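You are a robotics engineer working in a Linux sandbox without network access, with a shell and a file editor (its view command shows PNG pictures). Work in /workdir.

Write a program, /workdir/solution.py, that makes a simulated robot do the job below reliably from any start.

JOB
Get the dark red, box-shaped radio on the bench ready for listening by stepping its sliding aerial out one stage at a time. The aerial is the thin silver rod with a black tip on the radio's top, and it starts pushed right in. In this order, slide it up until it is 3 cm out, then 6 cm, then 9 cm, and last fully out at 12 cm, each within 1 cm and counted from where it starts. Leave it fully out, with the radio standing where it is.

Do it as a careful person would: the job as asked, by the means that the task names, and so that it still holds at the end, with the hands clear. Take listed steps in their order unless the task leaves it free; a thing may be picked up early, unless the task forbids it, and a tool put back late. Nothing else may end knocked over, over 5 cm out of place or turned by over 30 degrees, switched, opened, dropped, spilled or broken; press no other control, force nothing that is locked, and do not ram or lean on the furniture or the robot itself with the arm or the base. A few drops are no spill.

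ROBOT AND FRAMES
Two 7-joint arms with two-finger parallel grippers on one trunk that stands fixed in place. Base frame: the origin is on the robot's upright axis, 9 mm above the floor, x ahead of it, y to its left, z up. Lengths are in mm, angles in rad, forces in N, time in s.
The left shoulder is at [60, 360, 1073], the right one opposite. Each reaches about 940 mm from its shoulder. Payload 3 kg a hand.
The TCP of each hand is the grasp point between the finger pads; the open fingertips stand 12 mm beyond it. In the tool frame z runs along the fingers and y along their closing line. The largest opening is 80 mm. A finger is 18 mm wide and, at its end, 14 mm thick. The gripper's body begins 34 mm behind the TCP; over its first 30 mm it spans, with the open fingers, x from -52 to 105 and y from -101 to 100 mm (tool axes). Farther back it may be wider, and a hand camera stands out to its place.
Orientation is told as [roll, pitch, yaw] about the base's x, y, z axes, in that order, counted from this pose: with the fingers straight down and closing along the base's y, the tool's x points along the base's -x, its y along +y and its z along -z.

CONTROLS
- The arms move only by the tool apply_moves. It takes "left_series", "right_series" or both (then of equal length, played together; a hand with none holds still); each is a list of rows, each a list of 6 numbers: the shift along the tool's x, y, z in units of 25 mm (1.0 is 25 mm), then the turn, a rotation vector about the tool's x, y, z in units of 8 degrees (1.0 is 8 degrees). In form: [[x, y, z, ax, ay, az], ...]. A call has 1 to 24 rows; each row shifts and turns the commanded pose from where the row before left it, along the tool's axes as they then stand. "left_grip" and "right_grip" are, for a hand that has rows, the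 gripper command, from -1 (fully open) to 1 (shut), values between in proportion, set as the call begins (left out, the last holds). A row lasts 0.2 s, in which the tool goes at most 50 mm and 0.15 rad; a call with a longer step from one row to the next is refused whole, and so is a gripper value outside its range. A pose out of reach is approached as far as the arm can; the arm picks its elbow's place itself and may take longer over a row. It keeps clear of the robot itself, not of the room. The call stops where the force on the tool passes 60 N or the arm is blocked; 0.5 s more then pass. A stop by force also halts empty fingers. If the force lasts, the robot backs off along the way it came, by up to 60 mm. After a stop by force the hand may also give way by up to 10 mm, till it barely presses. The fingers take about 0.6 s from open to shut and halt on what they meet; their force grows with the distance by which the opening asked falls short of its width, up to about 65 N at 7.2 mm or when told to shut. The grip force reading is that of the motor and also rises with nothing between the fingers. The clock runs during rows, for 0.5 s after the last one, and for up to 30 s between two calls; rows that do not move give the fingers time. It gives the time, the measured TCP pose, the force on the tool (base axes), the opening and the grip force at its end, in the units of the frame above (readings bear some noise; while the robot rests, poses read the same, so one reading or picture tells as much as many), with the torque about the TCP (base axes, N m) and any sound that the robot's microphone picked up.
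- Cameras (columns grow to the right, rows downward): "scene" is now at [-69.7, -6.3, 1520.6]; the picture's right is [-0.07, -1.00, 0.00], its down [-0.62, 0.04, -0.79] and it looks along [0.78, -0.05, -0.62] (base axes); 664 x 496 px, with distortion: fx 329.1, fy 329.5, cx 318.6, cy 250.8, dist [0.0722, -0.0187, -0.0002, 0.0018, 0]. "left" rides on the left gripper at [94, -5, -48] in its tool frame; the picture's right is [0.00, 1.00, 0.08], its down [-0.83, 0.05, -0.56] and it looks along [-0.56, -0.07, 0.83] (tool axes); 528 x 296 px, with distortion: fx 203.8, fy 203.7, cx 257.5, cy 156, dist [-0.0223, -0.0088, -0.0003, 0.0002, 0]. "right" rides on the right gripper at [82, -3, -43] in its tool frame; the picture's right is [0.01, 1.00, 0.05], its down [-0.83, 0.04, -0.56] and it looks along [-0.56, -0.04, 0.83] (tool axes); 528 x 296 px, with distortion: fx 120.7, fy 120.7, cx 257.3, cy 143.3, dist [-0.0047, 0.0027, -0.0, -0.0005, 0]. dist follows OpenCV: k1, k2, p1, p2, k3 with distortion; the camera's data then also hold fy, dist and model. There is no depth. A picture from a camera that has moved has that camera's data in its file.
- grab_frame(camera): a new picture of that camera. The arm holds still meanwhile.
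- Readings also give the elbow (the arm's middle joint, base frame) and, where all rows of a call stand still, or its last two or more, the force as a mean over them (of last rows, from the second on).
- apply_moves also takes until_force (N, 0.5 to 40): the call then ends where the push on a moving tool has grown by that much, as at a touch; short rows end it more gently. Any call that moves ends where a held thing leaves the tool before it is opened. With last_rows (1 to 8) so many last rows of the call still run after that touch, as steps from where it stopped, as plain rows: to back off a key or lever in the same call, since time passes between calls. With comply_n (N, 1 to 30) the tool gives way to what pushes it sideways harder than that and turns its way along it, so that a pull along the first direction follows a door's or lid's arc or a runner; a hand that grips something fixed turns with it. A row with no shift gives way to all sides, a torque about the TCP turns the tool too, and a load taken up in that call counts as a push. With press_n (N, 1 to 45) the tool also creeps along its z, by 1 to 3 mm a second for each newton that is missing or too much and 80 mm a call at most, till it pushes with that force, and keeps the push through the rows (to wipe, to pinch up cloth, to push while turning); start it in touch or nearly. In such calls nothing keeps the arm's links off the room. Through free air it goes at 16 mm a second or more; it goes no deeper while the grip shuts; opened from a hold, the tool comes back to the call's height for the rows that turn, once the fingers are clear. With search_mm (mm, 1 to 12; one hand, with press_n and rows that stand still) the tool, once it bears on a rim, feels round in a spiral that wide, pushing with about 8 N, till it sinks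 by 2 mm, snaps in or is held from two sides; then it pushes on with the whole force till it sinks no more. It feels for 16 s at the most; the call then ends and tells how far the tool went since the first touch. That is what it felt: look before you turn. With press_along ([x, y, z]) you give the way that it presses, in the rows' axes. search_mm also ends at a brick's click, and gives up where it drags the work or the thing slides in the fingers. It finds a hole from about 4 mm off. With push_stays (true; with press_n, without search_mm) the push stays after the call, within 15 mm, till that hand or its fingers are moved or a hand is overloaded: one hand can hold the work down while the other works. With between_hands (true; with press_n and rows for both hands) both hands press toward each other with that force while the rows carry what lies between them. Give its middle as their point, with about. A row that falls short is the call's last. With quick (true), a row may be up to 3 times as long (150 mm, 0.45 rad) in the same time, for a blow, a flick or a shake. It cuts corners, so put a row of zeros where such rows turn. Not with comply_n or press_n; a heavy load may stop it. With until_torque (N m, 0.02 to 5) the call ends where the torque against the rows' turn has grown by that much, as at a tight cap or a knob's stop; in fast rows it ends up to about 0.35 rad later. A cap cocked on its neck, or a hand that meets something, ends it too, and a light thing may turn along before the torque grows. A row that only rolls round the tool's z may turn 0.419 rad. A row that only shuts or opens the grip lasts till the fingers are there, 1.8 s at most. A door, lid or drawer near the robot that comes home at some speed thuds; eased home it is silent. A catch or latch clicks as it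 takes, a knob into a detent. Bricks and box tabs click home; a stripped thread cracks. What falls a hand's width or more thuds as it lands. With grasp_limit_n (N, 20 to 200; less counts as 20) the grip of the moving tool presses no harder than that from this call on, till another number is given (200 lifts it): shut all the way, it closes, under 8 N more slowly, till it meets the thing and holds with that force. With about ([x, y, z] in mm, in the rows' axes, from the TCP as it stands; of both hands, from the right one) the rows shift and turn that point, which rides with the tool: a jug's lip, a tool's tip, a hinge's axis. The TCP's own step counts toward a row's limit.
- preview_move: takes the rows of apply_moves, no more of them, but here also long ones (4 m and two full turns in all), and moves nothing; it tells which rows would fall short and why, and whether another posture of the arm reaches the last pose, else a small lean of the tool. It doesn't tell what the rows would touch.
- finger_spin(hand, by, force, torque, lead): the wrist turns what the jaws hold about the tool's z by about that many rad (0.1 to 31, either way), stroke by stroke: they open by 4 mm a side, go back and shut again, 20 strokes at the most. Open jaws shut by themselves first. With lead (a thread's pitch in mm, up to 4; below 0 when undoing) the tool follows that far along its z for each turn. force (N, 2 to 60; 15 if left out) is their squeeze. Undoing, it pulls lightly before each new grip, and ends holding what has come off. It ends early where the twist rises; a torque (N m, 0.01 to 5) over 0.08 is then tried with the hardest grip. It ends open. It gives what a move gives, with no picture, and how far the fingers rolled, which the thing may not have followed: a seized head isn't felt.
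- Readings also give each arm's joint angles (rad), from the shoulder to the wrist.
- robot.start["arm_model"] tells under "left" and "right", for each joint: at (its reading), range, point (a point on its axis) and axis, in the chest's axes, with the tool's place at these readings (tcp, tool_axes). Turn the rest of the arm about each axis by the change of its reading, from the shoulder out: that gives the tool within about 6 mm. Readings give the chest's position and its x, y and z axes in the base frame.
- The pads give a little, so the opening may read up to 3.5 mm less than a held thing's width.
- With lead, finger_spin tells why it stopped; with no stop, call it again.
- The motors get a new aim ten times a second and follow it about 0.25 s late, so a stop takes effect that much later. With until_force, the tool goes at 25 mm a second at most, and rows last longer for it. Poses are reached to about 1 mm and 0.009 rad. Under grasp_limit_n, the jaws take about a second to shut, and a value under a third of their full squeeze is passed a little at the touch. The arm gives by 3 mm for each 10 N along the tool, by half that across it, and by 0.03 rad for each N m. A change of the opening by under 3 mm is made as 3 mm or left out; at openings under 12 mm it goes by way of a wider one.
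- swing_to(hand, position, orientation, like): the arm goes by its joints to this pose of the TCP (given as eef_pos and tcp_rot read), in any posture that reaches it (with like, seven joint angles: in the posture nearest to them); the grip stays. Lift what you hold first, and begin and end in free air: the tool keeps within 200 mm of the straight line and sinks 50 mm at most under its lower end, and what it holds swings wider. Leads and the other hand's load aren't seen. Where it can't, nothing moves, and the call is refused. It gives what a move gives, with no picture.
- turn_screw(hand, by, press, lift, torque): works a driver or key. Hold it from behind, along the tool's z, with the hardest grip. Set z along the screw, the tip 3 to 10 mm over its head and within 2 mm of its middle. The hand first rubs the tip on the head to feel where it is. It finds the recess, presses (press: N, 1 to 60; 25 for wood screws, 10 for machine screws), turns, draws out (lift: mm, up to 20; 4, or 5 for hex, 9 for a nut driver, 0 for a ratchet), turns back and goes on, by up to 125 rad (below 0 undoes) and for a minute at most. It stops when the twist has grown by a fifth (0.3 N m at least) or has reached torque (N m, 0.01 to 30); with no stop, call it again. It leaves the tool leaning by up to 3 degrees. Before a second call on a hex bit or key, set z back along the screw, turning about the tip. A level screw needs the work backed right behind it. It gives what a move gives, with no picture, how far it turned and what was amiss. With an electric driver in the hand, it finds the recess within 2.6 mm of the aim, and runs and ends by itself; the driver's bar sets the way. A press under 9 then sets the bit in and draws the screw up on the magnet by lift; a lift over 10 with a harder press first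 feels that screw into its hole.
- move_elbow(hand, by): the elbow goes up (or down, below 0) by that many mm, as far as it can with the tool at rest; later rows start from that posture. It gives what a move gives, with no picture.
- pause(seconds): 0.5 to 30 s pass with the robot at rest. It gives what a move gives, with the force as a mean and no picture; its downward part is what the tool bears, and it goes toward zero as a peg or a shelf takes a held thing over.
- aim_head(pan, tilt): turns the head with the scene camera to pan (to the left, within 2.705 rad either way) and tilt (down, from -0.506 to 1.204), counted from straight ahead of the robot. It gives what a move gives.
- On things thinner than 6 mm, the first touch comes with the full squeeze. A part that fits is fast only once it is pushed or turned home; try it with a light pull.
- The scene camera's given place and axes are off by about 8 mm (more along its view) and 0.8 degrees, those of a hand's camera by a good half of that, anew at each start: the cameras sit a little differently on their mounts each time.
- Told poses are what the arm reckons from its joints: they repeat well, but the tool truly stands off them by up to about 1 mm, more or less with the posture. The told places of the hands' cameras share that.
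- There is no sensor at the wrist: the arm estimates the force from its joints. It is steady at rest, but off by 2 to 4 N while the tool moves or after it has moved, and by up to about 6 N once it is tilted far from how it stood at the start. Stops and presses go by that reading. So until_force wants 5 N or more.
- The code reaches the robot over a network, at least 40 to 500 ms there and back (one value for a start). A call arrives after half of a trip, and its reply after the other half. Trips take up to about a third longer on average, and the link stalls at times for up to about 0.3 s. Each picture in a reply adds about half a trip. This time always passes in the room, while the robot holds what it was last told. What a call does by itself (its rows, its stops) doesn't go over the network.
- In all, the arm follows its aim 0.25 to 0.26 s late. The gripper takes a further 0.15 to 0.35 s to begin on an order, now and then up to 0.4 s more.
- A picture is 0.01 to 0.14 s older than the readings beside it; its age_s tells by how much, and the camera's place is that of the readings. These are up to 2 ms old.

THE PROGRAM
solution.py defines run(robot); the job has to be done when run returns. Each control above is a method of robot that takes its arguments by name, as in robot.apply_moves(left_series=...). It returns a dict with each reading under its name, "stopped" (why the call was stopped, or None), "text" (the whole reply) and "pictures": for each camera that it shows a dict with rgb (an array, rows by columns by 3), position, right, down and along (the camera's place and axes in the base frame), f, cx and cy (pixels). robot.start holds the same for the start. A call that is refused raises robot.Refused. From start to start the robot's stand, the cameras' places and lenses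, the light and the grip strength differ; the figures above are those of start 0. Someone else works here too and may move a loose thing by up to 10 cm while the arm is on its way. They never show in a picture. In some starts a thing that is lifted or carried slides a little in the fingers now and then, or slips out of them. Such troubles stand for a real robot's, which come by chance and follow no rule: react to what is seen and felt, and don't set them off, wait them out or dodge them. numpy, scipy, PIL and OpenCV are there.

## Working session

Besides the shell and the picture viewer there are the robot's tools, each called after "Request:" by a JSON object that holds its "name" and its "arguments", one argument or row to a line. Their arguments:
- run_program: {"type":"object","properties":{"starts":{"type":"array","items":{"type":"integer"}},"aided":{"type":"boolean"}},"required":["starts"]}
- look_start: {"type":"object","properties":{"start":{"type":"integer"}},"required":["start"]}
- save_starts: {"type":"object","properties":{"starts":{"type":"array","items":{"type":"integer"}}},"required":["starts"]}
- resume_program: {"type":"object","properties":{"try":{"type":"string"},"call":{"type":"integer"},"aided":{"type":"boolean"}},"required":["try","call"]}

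Start 0 reads:
time: 0.0
left_eef_pos: [585.0, 212.3, 1275.1]
left_tcp_rot: [0.0, 0.0, 0.0]
left_contact_force: [0.0, 0.0, 0.0]
left_wrist_torque: [0.0, 0.0, 0.0]
left_gripper_width: 79.9
left_gripper_force: 0.0
left_joint angles: [0.18, -0.023, 0.093, 1.571, 0.002, 1.593, 0.272]
left_elbow: [132.1, 338.9, 1391.0]
right_eef_pos: [446.4, -189.5, 1372.2]
right_tcp_rot: [0.0, 0.0, 0.0]
right_contact_force: [0.0, 0.0, 0.0]
right_wrist_torque: [0.0, 0.0, 0.0]
right_gripper_width: 79.9
right_gripper_force: 0.0
right_joint angles: [0.216, -0.305, 0.15, 1.607, 0.047, 1.836, 0.372]
right_elbow: [41.1, -352.0, 1399.1]
chest position: [-0.1, -0.2, 1073.0]
chest axes: [[1.0, 0.0, 0.0], [0.0, 1.0, 0.0], [0.0, 0.0, 1.0]]
head pan, tilt: [-0.066, 0.665]
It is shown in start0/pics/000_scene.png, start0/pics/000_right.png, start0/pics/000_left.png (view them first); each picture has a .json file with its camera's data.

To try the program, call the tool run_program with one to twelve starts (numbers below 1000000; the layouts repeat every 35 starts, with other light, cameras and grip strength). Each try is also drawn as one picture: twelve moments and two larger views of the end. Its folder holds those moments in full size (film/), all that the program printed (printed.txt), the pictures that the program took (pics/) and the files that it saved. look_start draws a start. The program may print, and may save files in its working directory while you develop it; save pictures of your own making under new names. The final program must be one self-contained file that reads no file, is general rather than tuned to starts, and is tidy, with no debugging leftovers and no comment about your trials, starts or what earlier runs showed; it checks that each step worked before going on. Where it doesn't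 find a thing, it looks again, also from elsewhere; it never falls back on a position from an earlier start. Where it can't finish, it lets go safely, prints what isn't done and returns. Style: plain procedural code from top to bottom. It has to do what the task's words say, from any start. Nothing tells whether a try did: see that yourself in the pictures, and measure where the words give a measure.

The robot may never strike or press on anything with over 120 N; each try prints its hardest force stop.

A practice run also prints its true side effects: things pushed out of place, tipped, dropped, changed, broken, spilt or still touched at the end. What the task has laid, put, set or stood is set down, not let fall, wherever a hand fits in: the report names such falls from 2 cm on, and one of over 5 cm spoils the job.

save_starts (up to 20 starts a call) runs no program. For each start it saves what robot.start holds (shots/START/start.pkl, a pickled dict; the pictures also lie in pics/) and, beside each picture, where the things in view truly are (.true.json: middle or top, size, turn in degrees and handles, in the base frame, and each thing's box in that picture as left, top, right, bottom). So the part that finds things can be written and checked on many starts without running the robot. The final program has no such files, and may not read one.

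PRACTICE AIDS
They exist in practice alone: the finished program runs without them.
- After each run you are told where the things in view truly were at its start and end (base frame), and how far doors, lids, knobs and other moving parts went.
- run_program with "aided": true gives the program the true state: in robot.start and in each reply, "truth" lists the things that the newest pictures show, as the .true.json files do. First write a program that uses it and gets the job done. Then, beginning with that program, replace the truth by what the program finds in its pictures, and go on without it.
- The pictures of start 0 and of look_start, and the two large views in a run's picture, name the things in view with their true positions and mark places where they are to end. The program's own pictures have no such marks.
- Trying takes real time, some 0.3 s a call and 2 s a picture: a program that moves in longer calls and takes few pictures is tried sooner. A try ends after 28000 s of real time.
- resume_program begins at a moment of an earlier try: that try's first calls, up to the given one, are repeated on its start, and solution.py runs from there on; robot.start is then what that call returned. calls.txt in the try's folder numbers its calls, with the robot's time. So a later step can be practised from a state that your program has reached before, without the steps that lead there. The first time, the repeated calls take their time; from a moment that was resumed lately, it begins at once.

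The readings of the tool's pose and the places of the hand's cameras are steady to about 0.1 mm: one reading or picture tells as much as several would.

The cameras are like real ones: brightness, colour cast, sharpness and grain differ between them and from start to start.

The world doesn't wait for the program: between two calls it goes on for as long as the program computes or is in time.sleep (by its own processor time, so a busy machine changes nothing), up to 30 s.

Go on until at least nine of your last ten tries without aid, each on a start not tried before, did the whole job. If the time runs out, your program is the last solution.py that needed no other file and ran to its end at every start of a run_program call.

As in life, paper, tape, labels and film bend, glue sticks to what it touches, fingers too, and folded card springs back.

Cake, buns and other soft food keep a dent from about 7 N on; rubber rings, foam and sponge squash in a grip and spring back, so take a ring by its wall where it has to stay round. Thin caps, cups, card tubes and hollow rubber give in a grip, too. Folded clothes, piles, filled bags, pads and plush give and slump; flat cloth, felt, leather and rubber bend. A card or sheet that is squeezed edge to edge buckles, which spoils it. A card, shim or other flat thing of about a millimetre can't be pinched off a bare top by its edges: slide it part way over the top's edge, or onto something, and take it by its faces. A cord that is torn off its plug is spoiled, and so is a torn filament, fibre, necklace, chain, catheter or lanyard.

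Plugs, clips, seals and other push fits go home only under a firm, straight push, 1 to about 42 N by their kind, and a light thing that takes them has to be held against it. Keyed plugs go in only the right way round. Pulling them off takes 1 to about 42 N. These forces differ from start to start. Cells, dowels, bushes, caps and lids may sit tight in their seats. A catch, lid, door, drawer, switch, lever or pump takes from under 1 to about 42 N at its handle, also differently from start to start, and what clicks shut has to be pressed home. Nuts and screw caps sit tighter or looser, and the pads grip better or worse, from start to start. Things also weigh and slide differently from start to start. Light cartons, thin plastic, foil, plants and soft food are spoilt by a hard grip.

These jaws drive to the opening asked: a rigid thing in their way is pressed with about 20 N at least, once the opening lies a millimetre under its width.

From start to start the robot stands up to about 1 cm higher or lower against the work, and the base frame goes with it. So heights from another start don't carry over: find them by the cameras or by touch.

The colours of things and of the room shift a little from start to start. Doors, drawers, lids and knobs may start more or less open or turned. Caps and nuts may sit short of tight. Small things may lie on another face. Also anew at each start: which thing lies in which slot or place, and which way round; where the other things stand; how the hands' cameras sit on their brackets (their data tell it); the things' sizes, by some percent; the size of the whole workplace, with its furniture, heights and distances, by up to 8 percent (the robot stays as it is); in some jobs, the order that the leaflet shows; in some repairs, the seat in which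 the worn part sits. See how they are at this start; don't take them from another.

```bash
cd /workdir; ls -laR . | head -50; cat start0/pics/*.json
```

```text
.:
total 16
drwxr-xr-x  4 agent agent 4096 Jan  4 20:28 .
drwxr-xr-x 22 root  root  4096 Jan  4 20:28 ..
drwxr-xr-x  2 agent agent 4096 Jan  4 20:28 pics
drwxr-xr-x  3 agent agent 4096 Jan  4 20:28 start0

./pics:
total 8
drwxr-xr-x 2 agent agent 4096 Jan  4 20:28 .
drwxr-xr-x 4 agent agent 4096 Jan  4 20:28 ..

./start0:
total 12
drwxr-xr-x 3 agent agent 4096 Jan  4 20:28 .
drwxr-xr-x 4 agent agent 4096 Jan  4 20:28 ..
drwxr-xr-x 2 agent agent 4096 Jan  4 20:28 pics

./start0/pics:
total 956
drwxr-xr-x 2 agent agent   4096 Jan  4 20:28 .
drwxr-xr-x 3 agent agent   4096 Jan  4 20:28 ..
-rw-r--r-- 1 agent agent    275 Jan  1  1970 000_left.json
-rw-r--r-- 1 agent agent 217700 Jan  1  1970 000_left.png
-rw-r--r-- 1 agent agent    276 Jan  1  1970 000_right.json
-rw-r--r-- 1 agent agent 215493 Jan  1  1970 000_right.png
-rw-r--r-- 1 agent agent    274 Jan  1  1970 000_scene.json
-rw-r--r-- 1 agent agent 519215 Jan  1  1970 000_scene.png
{"position": [490.3, 206.9, 1322.9], "right": [0.001, 0.9967, -0.0817], "down": [0.8292, 0.0448, 0.5572], "along": [0.559, -0.0684, -0.8264], "f": 203.8, "cx": 257.5, "cy": 156.0, "fy": 203.7, "dist": [-0.0223, -0.0088, -0.0003, 0.0002, 0], "model": "radial", "age_s": 0.038}{"position": [364.8, -191.1, 1416.0], "right": [-0.0073, 0.9986, -0.0524], "down": [0.8277, 0.0354, 0.5601], "along": [0.5612, -0.0393, -0.8267], "f": 120.7, "cx": 257.3, "cy": 143.3, "fy": 120.7, "dist": [-0.0047, 0.0027, -0.0, -0.0005, 0], "model": "radial", "age_s": 0.045}{"position": [-69.7, -6.3, 1520.6], "right": [-0.0664, -0.9978, 0.0], "down": [-0.6162, 0.041, -0.7865], "along": [0.7848, -0.0522, -0.6175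], "f": 329.1, "cx": 318.6, "cy": 250.8, "fy": 329.5, "dist": [0.0722, -0.0187, -0.0002, 0.0018, 0], "model": "radial", "age_s": 0.035}
```

View /workdir/start0/pics/000_scene.png

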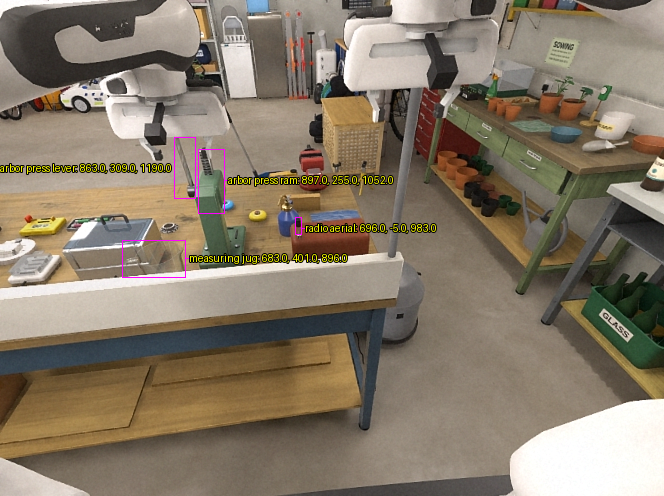

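View /workdir/start0/pics/000_right.png

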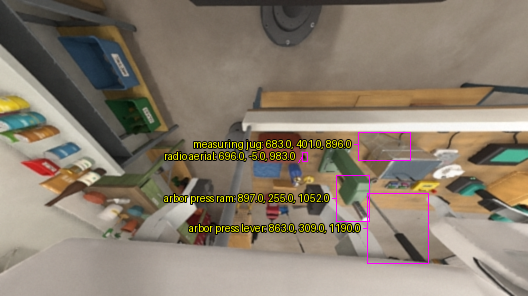

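View /workdir/start0/pics/000_left.png

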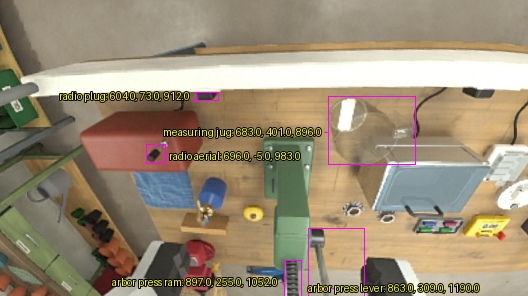

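Request:
{"name": "save_starts", "arguments": {
  "starts": [0,1,2,3,4,5,6,7,8,9,10,11,12,13,14,15,16,17,18,19]
}}

```text
shots/0: start.pkl, pics/000_scene.true.json, pics/000_right.true.json, pics/000_left.true.json
shots/1: start.pkl, pics/000_scene.true.json, pics/000_right.true.json, pics/000_left.true.json
shots/2: start.pkl, pics/000_scene.true.json, pics/000_right.true.json, pics/000_left.true.json
shots/3: start.pkl, pics/000_scene.true.json, pics/000_right.true.json, pics/000_left.true.json
shots/4: start.pkl, pics/000_scene.true.json, pics/000_right.true.json, pics/000_left.true.json
shots/5: start.pkl, pics/000_scene.true.json, pics/000_right.true.json, pics/000_left.true.json
shots/6: start.pkl, pics/000_scene.true.json, pics/000_right.true.json, pics/000_left.true.json
shots/7: start.pkl, pics/000_scene.true.json, pics/000_right.true.json, pics/000_left.true.json
shots/8: start.pkl, pics/000_scene.true.json, pics/000_right.true.json, pics/000_left.true.json
shots/9: start.pkl, pics/000_scene.true.json, pics/000_right.true.json, pics/000_left.true.json
shots/10: start.pkl, pics/000_scene.true.json, pics/000_right.true.json, pics/000_left.true.json
shots/11: start.pkl, pics/000_scene.true.json, pics/000_right.true.json, pics/000_left.true.json
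shots/12: start.pkl, pics/000_scene.true.json, pics/000_right.true.json, pics/000_left.true.json
shots/13: start.pkl, pics/000_scene.true.json, pics/000_right.true.json, pics/000_left.true.json
shots/14: start.pkl, pics/000_scene.true.json, pics/000_right.true.json, pics/000_left.true.json
shots/15: start.pkl, pics/000_scene.true.json, pics/000_right.true.json, pics/000_left.true.json
shots/16: start.pkl, pics/000_scene.true.json, pics/000_right.true.json, pics/000_left.true.json
shots/17: start.pkl, pics/000_scene.true.json, pics/000_right.true.json, pics/000_left.true.json
shots/18: start.pkl, pics/000_scene.true.json, pics/000_right.true.json, pics/000_left.true.json
shots/19: start.pkl, pics/000_scene.true.json, pics/000_right.true.json, pics/000_left.true.json
```

Request:
{"name": "look_start", "arguments": {
  "start": 1
}}

```text
time: 0.0
left_eef_pos: [469.4, 124.2, 1382.8]
left_tcp_rot: [-0.002, -0.003, 0.002]
left_contact_force: [0.0, 0.0, 0.0]
left_wrist_torque: [0.0, 0.0, 0.0]
left_gripper_width: 80.1
left_gripper_force: 0.0
left_joint angles: [0.408, -0.129, 0.099, 1.398, 0.012, 1.868, 0.513]
left_elbow: [93.9, 335.9, 1397.0]
right_eef_pos: [306.3, -137.7, 1475.6]
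right_tcp_rot: [0.0, 0.0, 0.0]
right_contact_force: [0.0, 0.0, 0.0]
right_wrist_torque: [0.0, 0.0, 0.0]
right_gripper_width: 80.1
right_gripper_force: 0.0
right_joint angles: [0.517, -0.344, 0.134, 1.311, 0.054, 2.171, 0.674]
right_elbow: [29.1, -365.0, 1398.2]
chest position: [0.1, -0.2, 1073.2]
chest axes: [[1.0, 0.0, 0.0], [0.0, 1.0, 0.0], [0.0, 0.0, 1.0]]
head pan, tilt: [-0.246, 0.377]
pictures: runs/002_start1/pics/000_scene.png, runs/002_start1/pics/000_right.png, runs/002_start1/pics/000_left.png
```

```bash
cd /workdir; ls . shots shots/0 shots/0/pics runs; cat shots/0/pics/000_scene.true.json; echo; cat shots/0/pics/000_left.true.json; python3 -c "
import pickle
d=pickle.load(open('shots/0/start.pkl','rb'))
for k,v in d.items():
    if k=='pictures':
        for c,p in v.items(): print(c,{a:(b if a!='rgb' else b.shape) for a,b in p.items()})
    else: print(k,repr(v))
"; nproc; python3 -c "import cv2,scipy,numpy;print(cv2.__version__,scipy.__version__,numpy.__version__)"; pip list 2>/dev/null
```

```text
.:
pics
runs
shots
start0

runs:
002_start1

shots:
0
1
10
11
12
13
14
15
16
17
18
19
2
3
4
5
6
7
8
9

shots/0:
pics
start.pkl

shots/0/pics:
000_left.json
000_left.png
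000_left.true.json
000_right.json
000_right.png
000_right.true.json
000_scene.json
000_scene.png
000_scene.true.json
{"time_s": 0.0, "things": [{"name": "radio aerial", "centre": [696.0, -5.0, 983.0], "handles": [[696.0, -5.0, 1025.0]], "moves": "slides", "axis": [0.0, 0.0, 1.0], "now": -0.0, "shut_open": [0.0, 115.0], "box": [295, 217, 301, 234]}, {"name": "arbor press lever", "centre": [863.0, 309.0, 1190.0], "handles": [[863.0, 312.0, 1272.0]], "moves": "turns", "axis": [-0.04, 1.0, 0.0], "pivot": [864.0, 288.0, 1053.0], "now": -0.0, "shut_open": [0.0, 100.0], "box": [174, 137, 195, 198]}, {"name": "arbor press ram", "centre": [897.0, 255.0, 1052.0], "moves": "slides", "axis": [0.0, 0.0, -1.0], "now": 0.0, "shut_open": [0.0, 57.0], "box": [198, 149, 224, 213]}, {"name": "radio plug", "centre": [604.0, 73.0, 912.0], "size": [34.0, 38.0, 41.0], "yaw": 92.0, "tilt": 90, "foot_top_z": [893.0, 931.0]}, {"name": "measuring jug", "centre": [683.0, 401.0, 896.0], "size": [162.0, 112.0, 130.0], "yaw": 102.0, "tilt": 0, "foot_top_z": [831.0, 961.0], "handles": [[667.0, 474.0, 903.0]], "box": [122, 240, 185, 277]}]}
{"time_s": 0.0, "things": [{"name": "radio aerial", "centre": [696.0, -5.0, 983.0], "handles": [[696.0, -5.0, 1025.0]], "moves": "slides", "axis": [0.0, 0.0, 1.0], "now": -0.0, "shut_open": [0.0, 115.0], "box": [146, 144, 165, 163]}, {"name": "arbor press lever", "centre": [863.0, 309.0, 1190.0], "handles": [[863.0, 312.0, 1272.0]], "moves": "turns", "axis": [-0.04, 1.0, 0.0], "pivot": [864.0, 288.0, 1053.0], "now": -0.0, "shut_open": [0.0, 100.0], "box": [308, 228, 364, 392]}, {"name": "arbor press ram", "centre": [897.0, 255.0, 1052.0], "moves": "slides", "axis": [0.0, 0.0, -1.0], "now": 0.0, "shut_open": [0.0, 57.0], "box": [284, 260, 301, 309]}, {"name": "radio plug",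 "centre": [604.0, 73.0, 912.0], "size": [34.0, 38.0, 41.0], "yaw": 92.0, "tilt": 90, "foot_top_z": [893.0, 931.0], "box": [196, 92, 218, 100]}, {"name": "measuring jug", "centre": [683.0, 401.0, 896.0], "size": [162.0, 112.0, 130.0], "yaw": 102.0, "tilt": 0, "foot_top_z": [831.0, 961.0], "handles": [[667.0, 474.0, 903.0]], "box": [328, 96, 415, 164]}]}stopped None
text 'time: 0.0\nleft_eef_pos: [585.0, 212.3, 1275.1]\nleft_tcp_rot: [0.0, 0.0, 0.0]\nleft_contact_force: [0.0, 0.0, 0.0]\nleft_wrist_torque: [0.0, 0.0, 0.0]\nleft_gripper_width: 79.9\nleft_gripper_force: 0.0\nleft_joint angles: [0.18, -0.023, 0.093, 1.571, 0.002, 1.593, 0.272]\nleft_elbow: [132.1, 338.9, 1391.0]\nright_eef_pos: [446.4, -189.5, 1372.2]\nright_tcp_rot: [0.0, 0.0, 0.0]\nright_contact_force: [0.0, 0.0, 0.0]\nright_wrist_torque: [0.0, 0.0, 0.0]\nright_gripper_width: 79.9\nright_gripper_force: 0.0\nright_joint angles: [0.216, -0.305, 0.15, 1.607, 0.047, 1.836, 0.372]\nright_elbow: [41.1, -352.0, 1399.1]\nchest position: [-0.1, -0.2, 1073.0]\nchest axes: [[1.0, 0.0, 0.0], [0.0, 1.0, 0.0], [0.0, 0.0, 1.0]]\nhead pan, tilt: [-0.066, 0.665]'
time 0.0
left_eef_pos [585.0, 212.3, 1275.1]
left_tcp_rot [0.0, 0.0, 0.0]
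left_contact_force [0.0, 0.0, 0.0]
left_wrist_torque [0.0, 0.0, 0.0]
left_gripper_width 79.9
left_gripper_force 0.0
left_joint angles [0.18, -0.023, 0.093, 1.571, 0.002, 1.593, 0.272]
left_elbow [132.1, 338.9, 1391.0]
right_eef_pos [446.4, -189.5, 1372.2]
right_tcp_rot [0.0, 0.0, 0.0]
right_contact_force [0.0, 0.0, 0.0]
right_wrist_torque [0.0, 0.0, 0.0]
right_gripper_width 79.9
right_gripper_force 0.0
right_joint angles [0.216, -0.305, 0.15, 1.607, 0.047, 1.836, 0.372]
right_elbow [41.1, -352.0, 1399.1]
chest position [-0.1, -0.2, 1073.0]
chest axes [[1.0, 0.0, 0.0], [0.0, 1.0, 0.0], [0.0, 0.0, 1.0]]
head pan, tilt [-0.066, 0.665]
scene {'position': array([ -69.7,   -6.3, 1520.6]), 'right': array([-0.0664, -0.9978,  0.    ]), 'down': array([-0.6162,  0.041 , -0.7865]), 'along': array([ 0.7848, -0.0522, -0.6175]), 'f': 329.1, 'cx': 318.6, 'cy': 250.8, 'fy': 329.5, 'dist': array([ 0.0722, -0.0187, -0.0002,  0.0018,  0.    ]), 'model': 'radial', 'age_s': 0.035, 'rgb': (496, 664, 3)}
right {'position': array([ 364.8, -191.1, 1416. ]), 'right': array([-0.0073,  0.9986, -0.0524]), 'down': array([0.8277, 0.0354, 0.5601]), 'along': array([ 0.5612, -0.0393, -0.8267]), 'f': 120.7, 'cx': 257.3, 'cy': 143.3, 'fy': 120.7, 'dist': array([-0.0047,  0.0027, -0.    , -0.0005,  0.    ]), 'model': 'radial', 'age_s': 0.045, 'rgb': (296, 528, 3)}
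left {'position': array([ 490.3,  206.9, 1322.9]), 'right': array([ 0.001 ,  0.9967, -0.0817]), 'down': array([0.8292, 0.0448, 0.5572]), 'along': array([ 0.559 , -0.0684, -0.8264]), 'f': 203.8, 'cx': 257.5, 'cy': 156.0, 'fy': 203.7, 'dist': array([-0.0223, -0.0088, -0.0003,  0.0002,  0.    ]), 'model': 'radial', 'age_s': 0.038, 'rgb': (296, 528, 3)}
arm_model {'left': {'at': [0.18047, -0.02269, 0.0925, 1.57115, 0.00209, 1.59296, 0.27262], 'range': [[-2.86234, 2.86234], [-1.72788, 1.72788], [-2.86234, 2.86234], [0.10472, 3.03687], [-2.86234, 2.86234], [-0.57596, 3.12414], [-3.64774, 2.07694]], 'point': [[60.0, 360.0, 0.0], [60.0, 360.0, 0.0], [52.9, 361.3, 315.9], [132.4, 339.1, 317.8], [500.2, 235.9, 408.8], [500.2, 235.9, 408.8], [585.0, 212.2, 301.8]], 'axis': [[0.0, 0.0, -1.0], [0.1794, 0.9838, 0.0], [0.0224, -0.0041, -0.9997], [0.2694, 0.963, 0.0021], [-0.9628, 0.2694, -0.0223], [0.2695, 0.963, 0.0], [-0.0001, 0.0, 1.0]], 'slides': [False, False, False, False, False, False, False], 'tcp': [585.0, 212.2, 201.8], 'tool_axes': [[-1.0, 0.0003, -0.0001], [0.0003, 1.0, 0.0], [0.0001, 0.0, -1.0]]}, 'right': {'at': [0.21677, -0.30526, 0.14923, 1.6071, 0.04677, 1.83574, 0.37245], 'range': [[-2.86234, 2.86234], [-1.72788, 1.72788], [-2.86234, 2.86234], [0.10472, 3.03687], [-2.86234, 2.86234], [-0.57596, 3.12414], [-3.64774, 2.07694]], 'point': [[60.0, -360.0, 0.0], [60.0, -360.0, 0.0], [-32.7, -380.4, 301.4], [40.6, -351.7, 325.9], [364.3, -221.5, 506.2], [364.3, -221.5, 506.2], [446.4, -189.5, 399.3]], 'axis': [[0.0, 0.0, 1.0], [-0.2151, 0.9766, 0.0], [-0.2935, -0.0646, 0.9538], [-0.3513, 0.9352, -0.0447], [0.8991, 0.3503, 0.2624], [-0.3631, 0.9318, 0.0004], [0.0004, 0.0006, -1.0]], 'slides': [False, False, False, False, False, False, False], 'tcp': [446.4, -189.4, 299.3], 'tool_axes':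 [[-1.0, 0.0008, -0.0004], [0.0008, 1.0, 0.0006], [0.0004, 0.0006, -1.0]]}}
2
4.12.0 1.16.1 2.3.5
```

View /workdir/runs/002_start1/pics/000_scene.png

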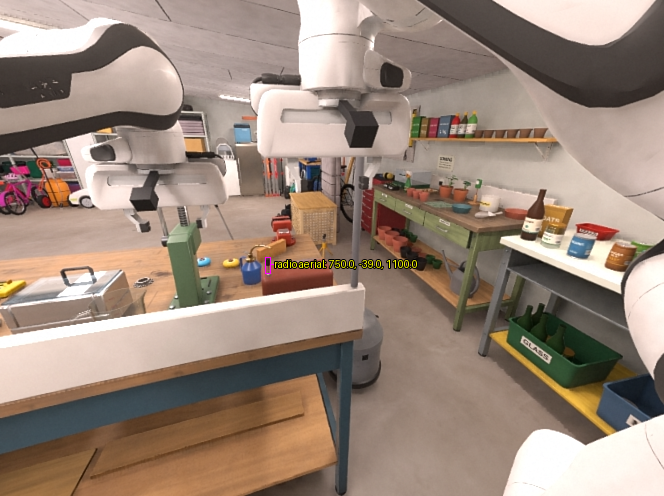

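Request:
{"name": "save_starts", "arguments": {
  "starts": [20,21,22,23,24,25,26,27,28,29,30,31,32,33,34]
}}

```text
shots/20: start.pkl, pics/000_scene.true.json, pics/000_right.true.json, pics/000_left.true.json
shots/21: start.pkl, pics/000_scene.true.json, pics/000_right.true.json, pics/000_left.true.json
shots/22: start.pkl, pics/000_scene.true.json, pics/000_right.true.json, pics/000_left.true.json
shots/23: start.pkl, pics/000_scene.true.json, pics/000_right.true.json, pics/000_left.true.json
shots/24: start.pkl, pics/000_scene.true.json, pics/000_right.true.json, pics/000_left.true.json
shots/25: start.pkl, pics/000_scene.true.json, pics/000_right.true.json, pics/000_left.true.json
shots/26: start.pkl, pics/000_scene.true.json, pics/000_right.true.json, pics/000_left.true.json
shots/27: start.pkl, pics/000_scene.true.json, pics/000_right.true.json, pics/000_left.true.json
shots/28: start.pkl, pics/000_scene.true.json, pics/000_right.true.json, pics/000_left.true.json
shots/29: start.pkl, pics/000_scene.true.json, pics/000_right.true.json, pics/000_left.true.json
shots/30: start.pkl, pics/000_scene.true.json, pics/000_right.true.json, pics/000_left.true.json
shots/31: start.pkl, pics/000_scene.true.json, pics/000_right.true.json, pics/000_left.true.json
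shots/32: start.pkl, pics/000_scene.true.json, pics/000_right.true.json, pics/000_left.true.json
shots/33: start.pkl, pics/000_scene.true.json, pics/000_right.true.json, pics/000_left.true.json
shots/34: start.pkl, pics/000_scene.true.json, pics/000_right.true.json, pics/000_left.true.json
```

```bash
cd /workdir; mkdir -p dev; cat > dev/survey.py <<'E'
import pickle,json,numpy as np,cv2,glob
ims=[]
for s in range(35):
    d=pickle.load(open(f'shots/{s}/start.pkl','rb'))
    th={}
    seen=[]
    for c in ['scene','left','right']:
        for t in json.load(open(f'shots/{s}/pics/000_{c}.true.json'))['things']:
            th[t['name']]=t
            if t['name']=='radio aerial' and 'box' in t: seen.append(c)
    a=th.get('radio aerial',{})
    print(s,a.get('centre'),a.get('handles'),a.get('shut_open'),a.get('now'),seen,'L',d['left_eef_pos'],'R',d['right_eef_pos'],d['head pan, tilt'],[ (p['f'],p['rgb'].shape[:2]) for p in d['pictures'].values()])
    print('     ',{k:v['centre'] for k,v in th.items() if k!='radio aerial'}, d['left_tcp_rot'],d['right_tcp_rot'],d['chest position'],d['pictures']['scene']['position'])
    im=d['pictures']['scene']['rgb'][:,:,::-1].copy()
    cv2.putText(im,str(s),(10,480),0,1,(0,255,255),2)
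    ims.append(cv2.resize(im,(664,496)))
ims.append(ims[0]*0)
for k in range(6):
    g=ims[k*6:k*6+6]
    cv2.imwrite(f'dev/scene{k}.png',np.vstack([np.hstack(g[:3]),np.hstack(g[3:])]))
E
python3 dev/survey.py
```

```text
0 [696.0, -5.0, 983.0] [[696.0, -5.0, 1025.0]] [0.0, 115.0] -0.0 ['scene', 'left', 'right'] L [585.0, 212.3, 1275.1] R [446.4, -189.5, 1372.2] [-0.066, 0.665] [(329.1, (496, 664)), (120.7, (296, 528)), (203.8, (296, 528))]
      {'arbor press lever': [863.0, 309.0, 1190.0], 'arbor press ram': [897.0, 255.0, 1052.0], 'radio plug': [604.0, 73.0, 912.0], 'measuring jug': [683.0, 401.0, 896.0]} [0.0, 0.0, 0.0] [0.0, 0.0, 0.0] [-0.1, -0.2, 1073.0] [ -69.7   -6.3 1520.6]
1 [750.0, -39.0, 1100.0] [[750.0, -39.0, 1146.0]] [0.0, 127.0] -0.0 ['scene', 'left', 'right'] L [469.4, 124.2, 1382.8] R [306.3, -137.7, 1475.6] [-0.246, 0.377] [(259.8, (496, 664)), (140.4, (296, 528)), (225.2, (296, 528))]
      {} [-0.002, -0.003, 0.002] [0.0, 0.0, 0.0] [0.1, -0.2, 1073.2] [ -64.5  -25.1 1549.3]
2 [753.0, -99.0, 982.0] [[753.0, -99.0, 1023.0]] [0.0, 113.0] -0.0 ['scene', 'left', 'right'] L [510.2, 175.8, 1287.4] R [469.1, -232.4, 1316.0] [0.0, 0.501] [(261.2, (496, 664)), (123.4, (296, 528)), (146.0, (296, 528))]
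      {} [-0.002, 0.0, 0.0] [0.0, 0.0, 0.0] [0.1, 0.0, 1073.0] [ -63.9   -0.  1536.7]
3 [708.0, -34.0, 1100.0] [[708.0, -34.0, 1145.0]] [0.0, 127.0] -0.0 ['scene', 'left', 'right'] L [392.1, 121.0, 1421.6] R [478.8, -237.5, 1382.3] [-0.033, 0.548] [(270.9, (496, 664)), (140.1, (296, 528)), (155.9, (296, 528))]
      {} [0.0, 0.0, 0.0] [0.0, 0.0, -0.002] [-0.0, 0.0, 1073.1] [ -65.3   -3.3 1531.9]
4 [744.0, -108.0, 1110.0] [[744.0, -108.0, 1156.0]] [0.0, 127.0] -0.0 ['scene', 'left', 'right'] L [323.5, 91.2, 1443.1] R [411.1, -258.0, 1393.1] [0.035, 0.511] [(302.6, (496, 664)), (222.3, (296, 528)), (149.8, (296, 528))]
      {} [0.0, 0.0, 0.002] [-0.001, 0.0, 0.0] [0.1, -0.0, 1072.9] [ -64.2    3.5 1535.5]
5 [723.0, -103.0, 1021.0] [[723.0, -103.0, 1063.0]] [0.0, 117.0] -0.0 ['scene', 'left', 'right'] L [471.4, 114.7, 1351.0] R [422.1, -240.6, 1385.9] [-0.316, 0.56] [(328.0, (496, 664)), (150.0, (296, 528)), (159.2, (296, 528))]
      {} [0.0, 0.0, 0.0] [0.0, 0.0, -0.001] [0.1, -0.1, 1073.1] [ -70.5  -30.7 1530.8]
6 [760.0, -37.0, 1085.0] [[760.0, -37.0, 1130.0]] [0.0, 125.0] -0.0 ['scene', 'left', 'right'] L [386.3, 140.7, 1412.9] R [365.6, -187.2, 1457.1] [-0.051, 0.387] [(268.7, (496, 664)), (199.8, (296, 528)), (146.7, (296, 528))]
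      {} [0.0, -0.002, 0.001] [0.0, 0.0, -0.002] [0.1, -0.0, 1073.1] [ -61.7   -5.2 1548.2]
7 [734.0, -61.0, 1082.0] [[734.0, -61.0, 1127.0]] [0.0, 124.0] -0.0 ['scene', 'left', 'right'] L [472.4, 110.1, 1360.8] R [347.9, -217.7, 1468.8] [-0.106, 0.393] [(333.9, (496, 664)), (165.5, (296, 528)), (151.2, (296, 528))]
      {} [0.0, 0.0, 0.0] [0.0, 0.0, 0.002] [0.1, -0.2, 1073.0] [ -62.2  -10.8 1547.6]
8 [731.0, -128.0, 1008.0] [[731.0, -128.0, 1050.0]] [0.0, 117.0] -0.0 ['scene', 'left', 'right'] L [515.2, 166.3, 1333.7] R [421.0, -240.7, 1302.6] [-0.445, 0.766] [(299.8, (496, 664)), (150.1, (296, 528)), (145.7, (296, 528))]
      {'arbor press lever': [944.0, 166.0, 1219.0]} [0.0, 0.0, 0.0] [0.0, 0.0, 0.002] [-0.0, 0.1, 1073.1] [ -83.1  -38.6 1511.3]
9 [717.0, 40.0, 1110.0] [[717.0, 40.0, 1156.0]] [0.0, 128.0] -0.0 ['scene', 'left', 'right'] L [369.8, 178.3, 1449.1] R [370.9, -176.7, 1441.1] [-0.298, 0.421] [(251.7, (496, 664)), (162.4, (296, 528)), (140.9, (296, 528))]
      {} [0.0, 0.0, 0.0] [0.0, 0.0, 0.0] [0.0, -0.1, 1072.8] [ -66.5  -29.9 1544.8]
10 [737.0, -16.0, 992.0] [[737.0, -16.0, 1033.0]] [0.0, 115.0] -0.0 ['scene', 'left', 'right'] L [515.8, 153.2, 1283.3] R [509.0, -257.6, 1289.9] [-0.045, 0.771] [(246.3, (496, 664)), (141.4, (296, 528)), (151.0, (296, 528))]
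      {'arbor press lever': [892.0, 307.0, 1199.0]} [0.0, -0.002, -0.002] [0.0, 0.0, -0.002] [-0.1, -0.0, 1072.9] [ -74.6   -4.1 1510.9]
11 [777.0, -70.0, 987.0] [[777.0, -70.0, 1027.0]] [0.0, 113.0] -0.0 ['scene', 'left', 'right'] L [539.7, 145.0, 1289.0] R [578.4, -381.0, 1315.0] [-0.349, 0.515] [(315.4, (496, 664)), (132.6, (296, 528)), (143.2, (296, 528))]
      {'radio plug': [692.0, 12.0, 916.0], 'arbor press lever': [963.0, 228.0, 1190.0]} [-0.003, -0.001, 0.002] [0.0, 0.0, -0.002] [0.2, 0.1, 1072.9] [ -70.3  -34.1 1535.4]
12 [743.0, 39.0, 1012.0] [[743.0, 39.0, 1054.0]] [0.0, 117.0] -0.0 ['scene', 'left', 'right'] L [425.3, 234.4, 1381.9] R [564.1, -186.3, 1304.8] [-0.045, 0.637] [(261.0, (496, 664)), (162.4, (296, 528)), (145.4, (296, 528))]
      {} [0.0, 0.0, 0.0] [0.0, 0.0, -0.002] [-0.0, 0.1, 1073.1] [ -68.4   -4.4 1523.3]
13 [709.0, -61.0, 1001.0] [[709.0, -61.0, 1043.0]] [0.0, 116.0] -0.0 ['scene', 'left', 'right'] L [497.7, 128.6, 1355.9] R [498.1, -232.5, 1377.8] [0.199, 0.784] [(274.2, (496, 664)), (146.1, (296, 528)), (134.0, (296, 528))]
      {} [0.0, 0.0, -0.002] [0.0, 0.0, 0.0] [-0.1, 0.1, 1073.0] [ -76.9   17.5 1509.8]
14 [715.0, -49.0, 1099.0] [[715.0, -49.0, 1144.0]] [0.0, 126.0] -0.0 ['scene', 'left', 'right'] L [318.3, 107.2, 1469.5] R [429.2, -225.1, 1422.5] [-0.049, 0.389] [(280.1, (496, 664)), (121.3, (296, 528)), (140.6, (296, 528))]
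      {} [0.0, 0.0, 0.0] [0.0, -0.002, 0.002] [0.0, 0.1, 1073.1] [ -61.7   -4.9 1548. ]
15 [761.0, -82.0, 1081.0] [[761.0, -82.0, 1127.0]] [0.0, 125.0] -0.0 ['scene', 'left', 'right'] L [328.4, 70.8, 1442.1] R [403.2, -270.1, 1432.8] [-0.278, 0.661] [(259.0, (496, 664)), (107.2, (296, 528)), (112.4, (296, 528))]
      {} [0.0, 0.0, 0.0] [0.0, 0.002, 0.0] [0.1, 0.2, 1073.0] [ -73.   -25.9 1521. ]
16 [792.0, -64.0, 995.0] [[792.0, -64.0, 1037.0]] [0.0, 115.0] -0.0 ['scene', 'left', 'right'] L [453.4, 172.4, 1363.2] R [552.1, -222.4, 1304.4] [-0.033, 0.576] [(341.4, (496, 664)), (124.1, (296, 528)), (166.6, (296, 528))]
      {} [0.0, 0.0, 0.0] [-0.002, 0.003, -0.004] [-0.0, -0.1, 1073.1] [ -66.2   -3.2 1529.3]
17 [708.0, -107.0, 1081.0] [[708.0, -107.0, 1126.0]] [0.0, 125.0] -0.0 ['scene', 'left', 'right'] L [476.0, 95.5, 1360.3] R [401.6, -272.4, 1427.6] [-0.152, 0.653] [(245.3, (496, 664)), (124.7, (296, 528)), (155.7, (296, 528))]
      {} [0.0, 0.0, 0.001] [0.0, 0.0, 0.0] [-0.0, 0.1, 1072.8] [ -70.   -14.4 1521.8]
18 [718.0, -26.0, 1058.0] [[718.0, -26.0, 1102.0]] [0.0, 123.0] -0.0 ['scene', 'left', 'right'] L [381.6, 151.3, 1432.9] R [442.2, -199.8, 1368.9] [0.01, 0.346] [(302.1, (496, 664)), (174.8, (296, 528)), (158.6, (296, 528))]
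      {} [0.0, 0.0, 0.0] [0.0, 0.0, 0.0] [0.2, 0.1, 1072.9] [-6.0900e+01  1.1000e+00  1.5526e+03]
19 [754.0, -91.0, 996.0] [[754.0, -91.0, 1038.0]] [0.0, 116.0] -0.0 ['scene', 'left', 'right'] L [455.7, 166.9, 1326.3] R [436.4, -212.0, 1295.8] [-0.291, 0.693] [(273.2, (496, 664)), (160.2, (296, 528)), (183.4, (296, 528))]
      {} [0.0, -0.002, -0.002] [0.0, 0.0, 0.0] [0.0, 0.0, 1072.9] [ -74.7  -26.9 1518.1]
20 [781.0, -26.0, 987.0] [[781.0, -26.0, 1028.0]] [0.0, 114.0] -0.0 ['scene', 'right'] L [463.4, 144.9, 1380.1] R [575.0, -299.0, 1274.0] [-0.286, 0.534] [(341.0, (496, 664)), (134.5, (296, 528)), (150.7, (296, 528))]
      {} [0.0, 0.002, 0.0] [0.0, 0.0, 0.0] [-0.1, -0.1, 1073.0] [ -67.2  -28.4 1532.5]
21 [730.0, -57.0, 1017.0] [[730.0, -57.0, 1059.0]] [0.0, 117.0] -0.0 ['scene', 'left', 'right'] L [398.9, 97.4, 1391.0] R [427.9, -228.4, 1407.2] [-0.065, 0.55] [(253.3, (496, 664)), (167.1, (296, 528)), (158.6, (296, 528))]
      {} [0.0, -0.002, -0.002] [0.0, 0.0, 0.0] [0.1, 0.1, 1073.0] [ -65.4   -6.4 1531.8]
22 [728.0, -97.0, 1069.0] [[728.0, -97.0, 1113.0]] [0.0, 123.0] -0.0 ['scene', 'left', 'right'] L [319.9, 104.0, 1461.8] R [303.6, -142.8, 1465.9] [-0.002, 0.614] [(331.8, (496, 664)), (147.1, (296, 528)), (138.3, (296, 528))]
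      {} [0.0, 0.003, 0.004] [0.0, 0.002, 0.0] [0.0, -0.2, 1073.0] [-6.7500e+01 -2.0000e-01  1.5256e+03]
23 [706.0, -51.0, 979.0] [[706.0, -51.0, 1020.0]] [0.0, 114.0] -0.0 ['scene', 'left', 'right'] L [469.2, 123.2, 1353.4] R [447.8, -186.1, 1325.4] [0.255, 0.433] [(236.0, (496, 664)), (200.0, (296, 528)), (152.4, (296, 528))]
      {} [0.0, 0.0, 0.0] [0.0, 0.0, 0.0] [-0.1, -0.1, 1073.1] [ -65.6   25.7 1543.6]
24 [715.0, -42.0, 995.0] [[715.0, -42.0, 1036.0]] [0.0, 114.0] -0.0 ['scene', 'left', 'right'] L [513.0, 133.1, 1344.5] R [441.4, -201.3, 1373.4] [-0.127, 0.487] [(320.2, (496, 664)), (167.8, (296, 528)), (169.5, (296, 528))]
      {'arbor press lever': [885.0, 271.0, 1201.0], 'radio plug': [624.0, 36.0, 924.0]} [0.0, 0.002, 0.0] [0.0, 0.0, 0.0] [0.1, -0.1, 1073.0] [ -64.3  -12.8 1538. ]
25 [773.0, -65.0, 1087.0] [[773.0, -65.0, 1132.0]] [0.0, 125.0] -0.0 ['scene', 'left', 'right'] L [387.1, 137.5, 1435.8] R [343.0, -225.8, 1458.3] [0.187, 0.323] [(294.9, (496, 664)), (138.1, (296, 528)), (193.8, (296, 528))]
      {} [0.0, 0.001, 0.0] [0.0, 0.0, 0.0] [0.1, -0.1, 1073.0] [ -62.6   19.2 1554.8]
26 [786.0, -88.0, 1002.0] [[786.0, -88.0, 1044.0]] [0.0, 116.0] -0.0 ['scene', 'left', 'right'] L [476.2, 93.7, 1304.7] R [494.2, -344.0, 1341.7] [0.129, 0.686] [(251.2, (496, 664)), (194.2, (296, 528)), (137.8, (296, 528))]
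      {} [0.0, 0.0, 0.0] [0.0, 0.0, 0.0] [-0.0, 0.3, 1073.1] [ -71.2   12.  1518.7]
27 [707.0, -101.0, 964.0] [[707.0, -101.0, 1004.0]] [0.0, 112.0] -0.0 ['scene', 'left', 'right'] L [462.0, 146.1, 1351.9] R [431.4, -222.3, 1323.6] [-0.005, 0.508] [(283.0, (496, 664)), (131.6, (296, 528)), (152.3, (296, 528))]
      {} [0.0, 0.0, 0.0] [0.0, 0.0, 0.0] [0.1, 0.0, 1072.9] [-6.4000e+01 -6.0000e-01  1.5359e+03]
28 [706.0, -52.0, 1101.0] [[706.0, -52.0, 1147.0]] [0.0, 127.0] -0.0 ['scene', 'left', 'right'] L [443.9, 195.6, 1412.6] R [441.4, -200.1, 1415.9] [-0.272, 0.572] [(287.3, (496, 664)), (138.5, (296, 528)), (127.7, (296, 528))]
      {} [0.0, 0.002, -0.002] [0.0, -0.002, 0.0] [0.0, 0.2, 1073.2] [ -69.6  -26.4 1529.6]
29 [758.0, -77.0, 1025.0] [[758.0, -77.0, 1067.0]] [0.0, 117.0] -0.0 ['scene', 'right'] L [401.3, 86.8, 1397.7] R [429.7, -225.3, 1392.7] [-0.258, 0.721] [(300.5, (496, 664)), (190.0, (296, 528)), (154.8, (296, 528))]
      {} [0.0, 0.0, 0.0] [0.0, 0.0, 0.0] [-0.1, -0.1, 1073.0] [ -75.1  -23.6 1515.4]
30 [756.0, -14.0, 998.0] [[756.0, -14.0, 1040.0]] [0.0, 116.0] -0.0 ['scene', 'left', 'right'] L [505.3, 247.7, 1376.7] R [460.2, -154.5, 1328.6] [0.304, 0.679] [(254.6, (496, 664)), (125.4, (296, 528)), (151.6, (296, 528))]
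      {'arbor press lever': [911.0, 311.0, 1207.0]} [0.0, 0.0, 0.0] [0.002, 0.0, 0.002] [0.0, 0.2, 1073.1] [ -74.4   28.2 1519.4]
31 [724.0, -77.0, 1075.0] [[724.0, -77.0, 1120.0]] [0.0, 124.0] -0.0 ['scene', 'left', 'right'] L [400.9, 90.9, 1401.6] R [375.0, -167.8, 1443.5] [0.038, 0.565] [(334.8, (496, 664)), (171.0, (296, 528)), (150.5, (296, 528))]
      {} [0.002, 0.0, 0.003] [0.0, 0.002, 0.0] [-0.1, -0.1, 1072.9] [ -65.8    3.7 1530.2]
32 [726.0, -89.0, 1091.0] [[726.0, -89.0, 1136.0]] [0.0, 125.0] -0.0 ['scene', 'left', 'right'] L [326.8, 78.8, 1422.3] R [363.3, -190.9, 1455.0] [-0.26, 0.606] [(303.3, (496, 664)), (131.6, (296, 528)), (132.3, (296, 528))]
      {} [0.0, 0.0, 0.0] [-0.002, 0.0, 0.0] [-0.0, -0.0, 1073.0] [ -70.5  -24.8 1526.3]
33 [716.0, -57.0, 1063.0] [[716.0, -57.0, 1107.0]] [0.0, 123.0] -0.0 ['scene', 'left', 'right'] L [395.6, 109.0, 1420.4] R [372.6, -171.5, 1439.2] [-0.304, 0.44] [(260.8, (496, 664)), (133.2, (296, 528)), (203.3, (296, 528))]
      {} [0.0, 0.0, 0.0] [0.0, 0.0, 0.0] [0.1, 0.1, 1072.9] [ -67.1  -30.4 1542.9]
34 [716.0, -50.0, 1075.0] [[716.0, -50.0, 1120.0]] [0.0, 125.0] -0.0 ['scene', 'left', 'right'] L [393.0, 117.6, 1401.6] R [361.1, -194.8, 1449.6] [-0.108, 0.49] [(328.9, (496, 664)), (139.4, (296, 528)), (147.2, (296, 528))]
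      {} [0.002, 0.002, 0.0] [0.0, 0.0, 0.002] [0.0, -0.1, 1073.0] [ -64.2  -10.9 1537.7]
```

View /workdir/dev/scene0.png

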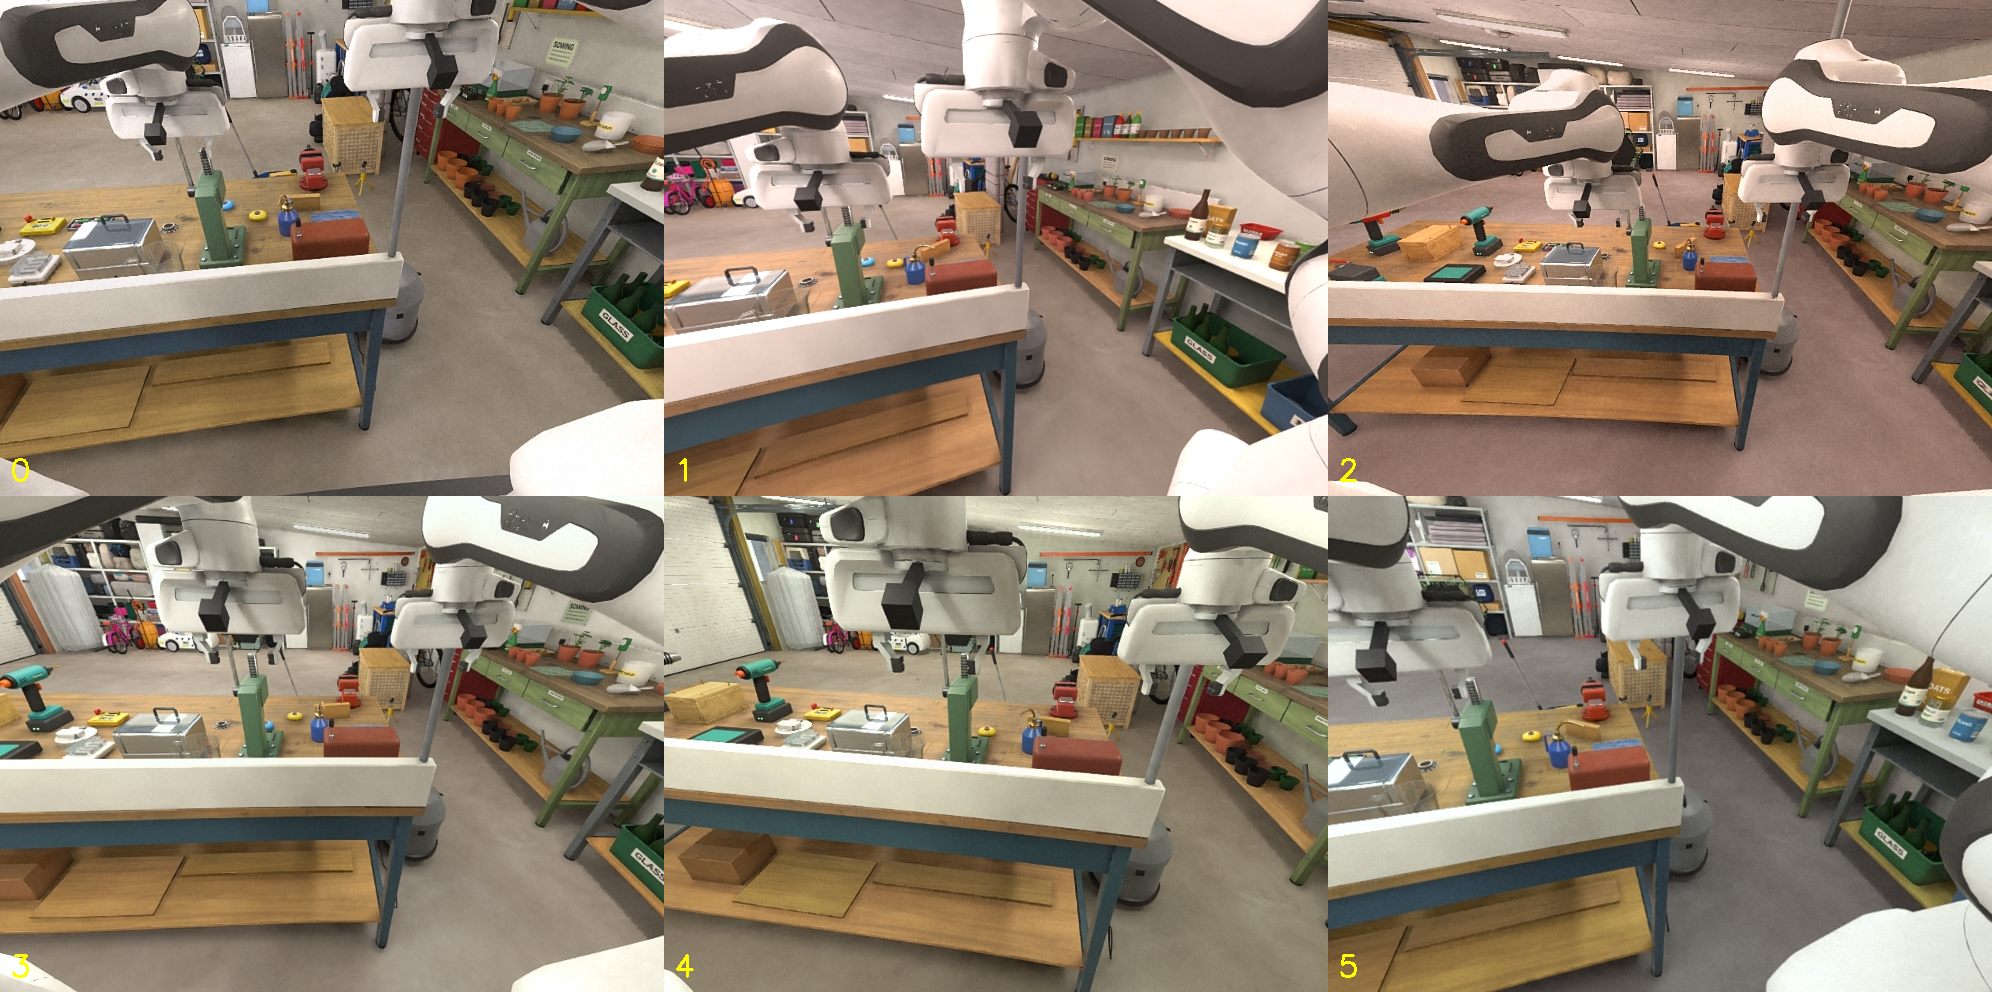

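```bash
cd /workdir; cat > dev/cam.py <<'E'
import numpy as np,cv2,json,pickle
def project(p,X):
    X=np.atleast_2d(np.asarray(X,float))-np.asarray(p['position'])
    z=X@np.asarray(p['along']); x=X@np.asarray(p['right'])/z; y=X@np.asarray(p['down'])/z
    k1,k2,p1,p2,k3=p.get('dist',[0]*5)
    r2=x*x+y*y; k=1+k1*r2+k2*r2*r2+k3*r2**3
    xd=x*k+2*p1*x*y+p2*(r2+2*x*x); yd=y*k+p1*(r2+2*y*y)+2*p2*x*y
    return np.stack([p['cx']+p['f']*xd,p['cy']+p.get('fy',p['f'])*yd],1)
def load(s):
    d=pickle.load(open(f'/workdir/shots/{s}/start.pkl','rb'))
    th={}
    for c in ['scene','left','right']:
        for t in json.load(open(f'/workdir/shots/{s}/pics/000_{c}.true.json'))['things']:
            th[t['name']]=t
    return d,th
E
cat > dev/crops.py <<'E'
from cam import *
import sys
for cam in ['scene','left']:
    ims=[]
    for s in range(35):
        d,th=load(s); p=d['pictures'][cam]
        if cam=='scene': print(s,[(q['model'],list(q['dist'])) for q in d['pictures'].values()][::2]) if s<3 else None
        h=np.array(th['radio aerial']['handles'][0])
        u,v=project(p,h+[0,-60,-40])[0]
        im=cv2.getRectSubPix(p['rgb'][:,:,::-1].copy(),(140,100),(float(round(u))+.5,float(round(v))+.5))
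        im=cv2.resize(im,None,fx=2,fy=2,interpolation=cv2.INTER_CUBIC)
        cv2.putText(im,str(s),(4,190),0,.6,(0,255,255),2)
        ims.append(im)
    cv2.imwrite(f'/workdir/dev/crops_{cam}.png',np.vstack([np.hstack(ims[i*7:i*7+7]) for i in range(5)]))
print({(c,q['model']) for s in range(35) for c,q in load(s)[0]['pictures'].items()})
E
cd dev; python3 crops.py
```

```text
0 [('radial', [np.float64(0.0722), np.float64(-0.0187), np.float64(-0.0002), np.float64(0.0018), np.float64(0.0)]), ('radial', [np.float64(-0.0223), np.float64(-0.0088), np.float64(-0.0003), np.float64(0.0002), np.float64(0.0)])]
1 [('radial', [np.float64(0.0425), np.float64(0.0033), np.float64(0.0008), np.float64(-0.0003), np.float64(0.0)]), ('radial', [np.float64(-0.0586), np.float64(-0.0052), np.float64(-0.0005), np.float64(-0.0003), np.float64(0.0)])]
2 [('radial', [np.float64(0.0457), np.float64(0.0007), np.float64(-0.0005), np.float64(0.001), np.float64(0.0)]), ('radial', [np.float64(-0.0221), np.float64(0.0158), np.float64(-0.0021), np.float64(0.0006), np.float64(0.0)])]
{('right', 'radial'), ('scene', 'radial'), ('left', 'radial')}
```

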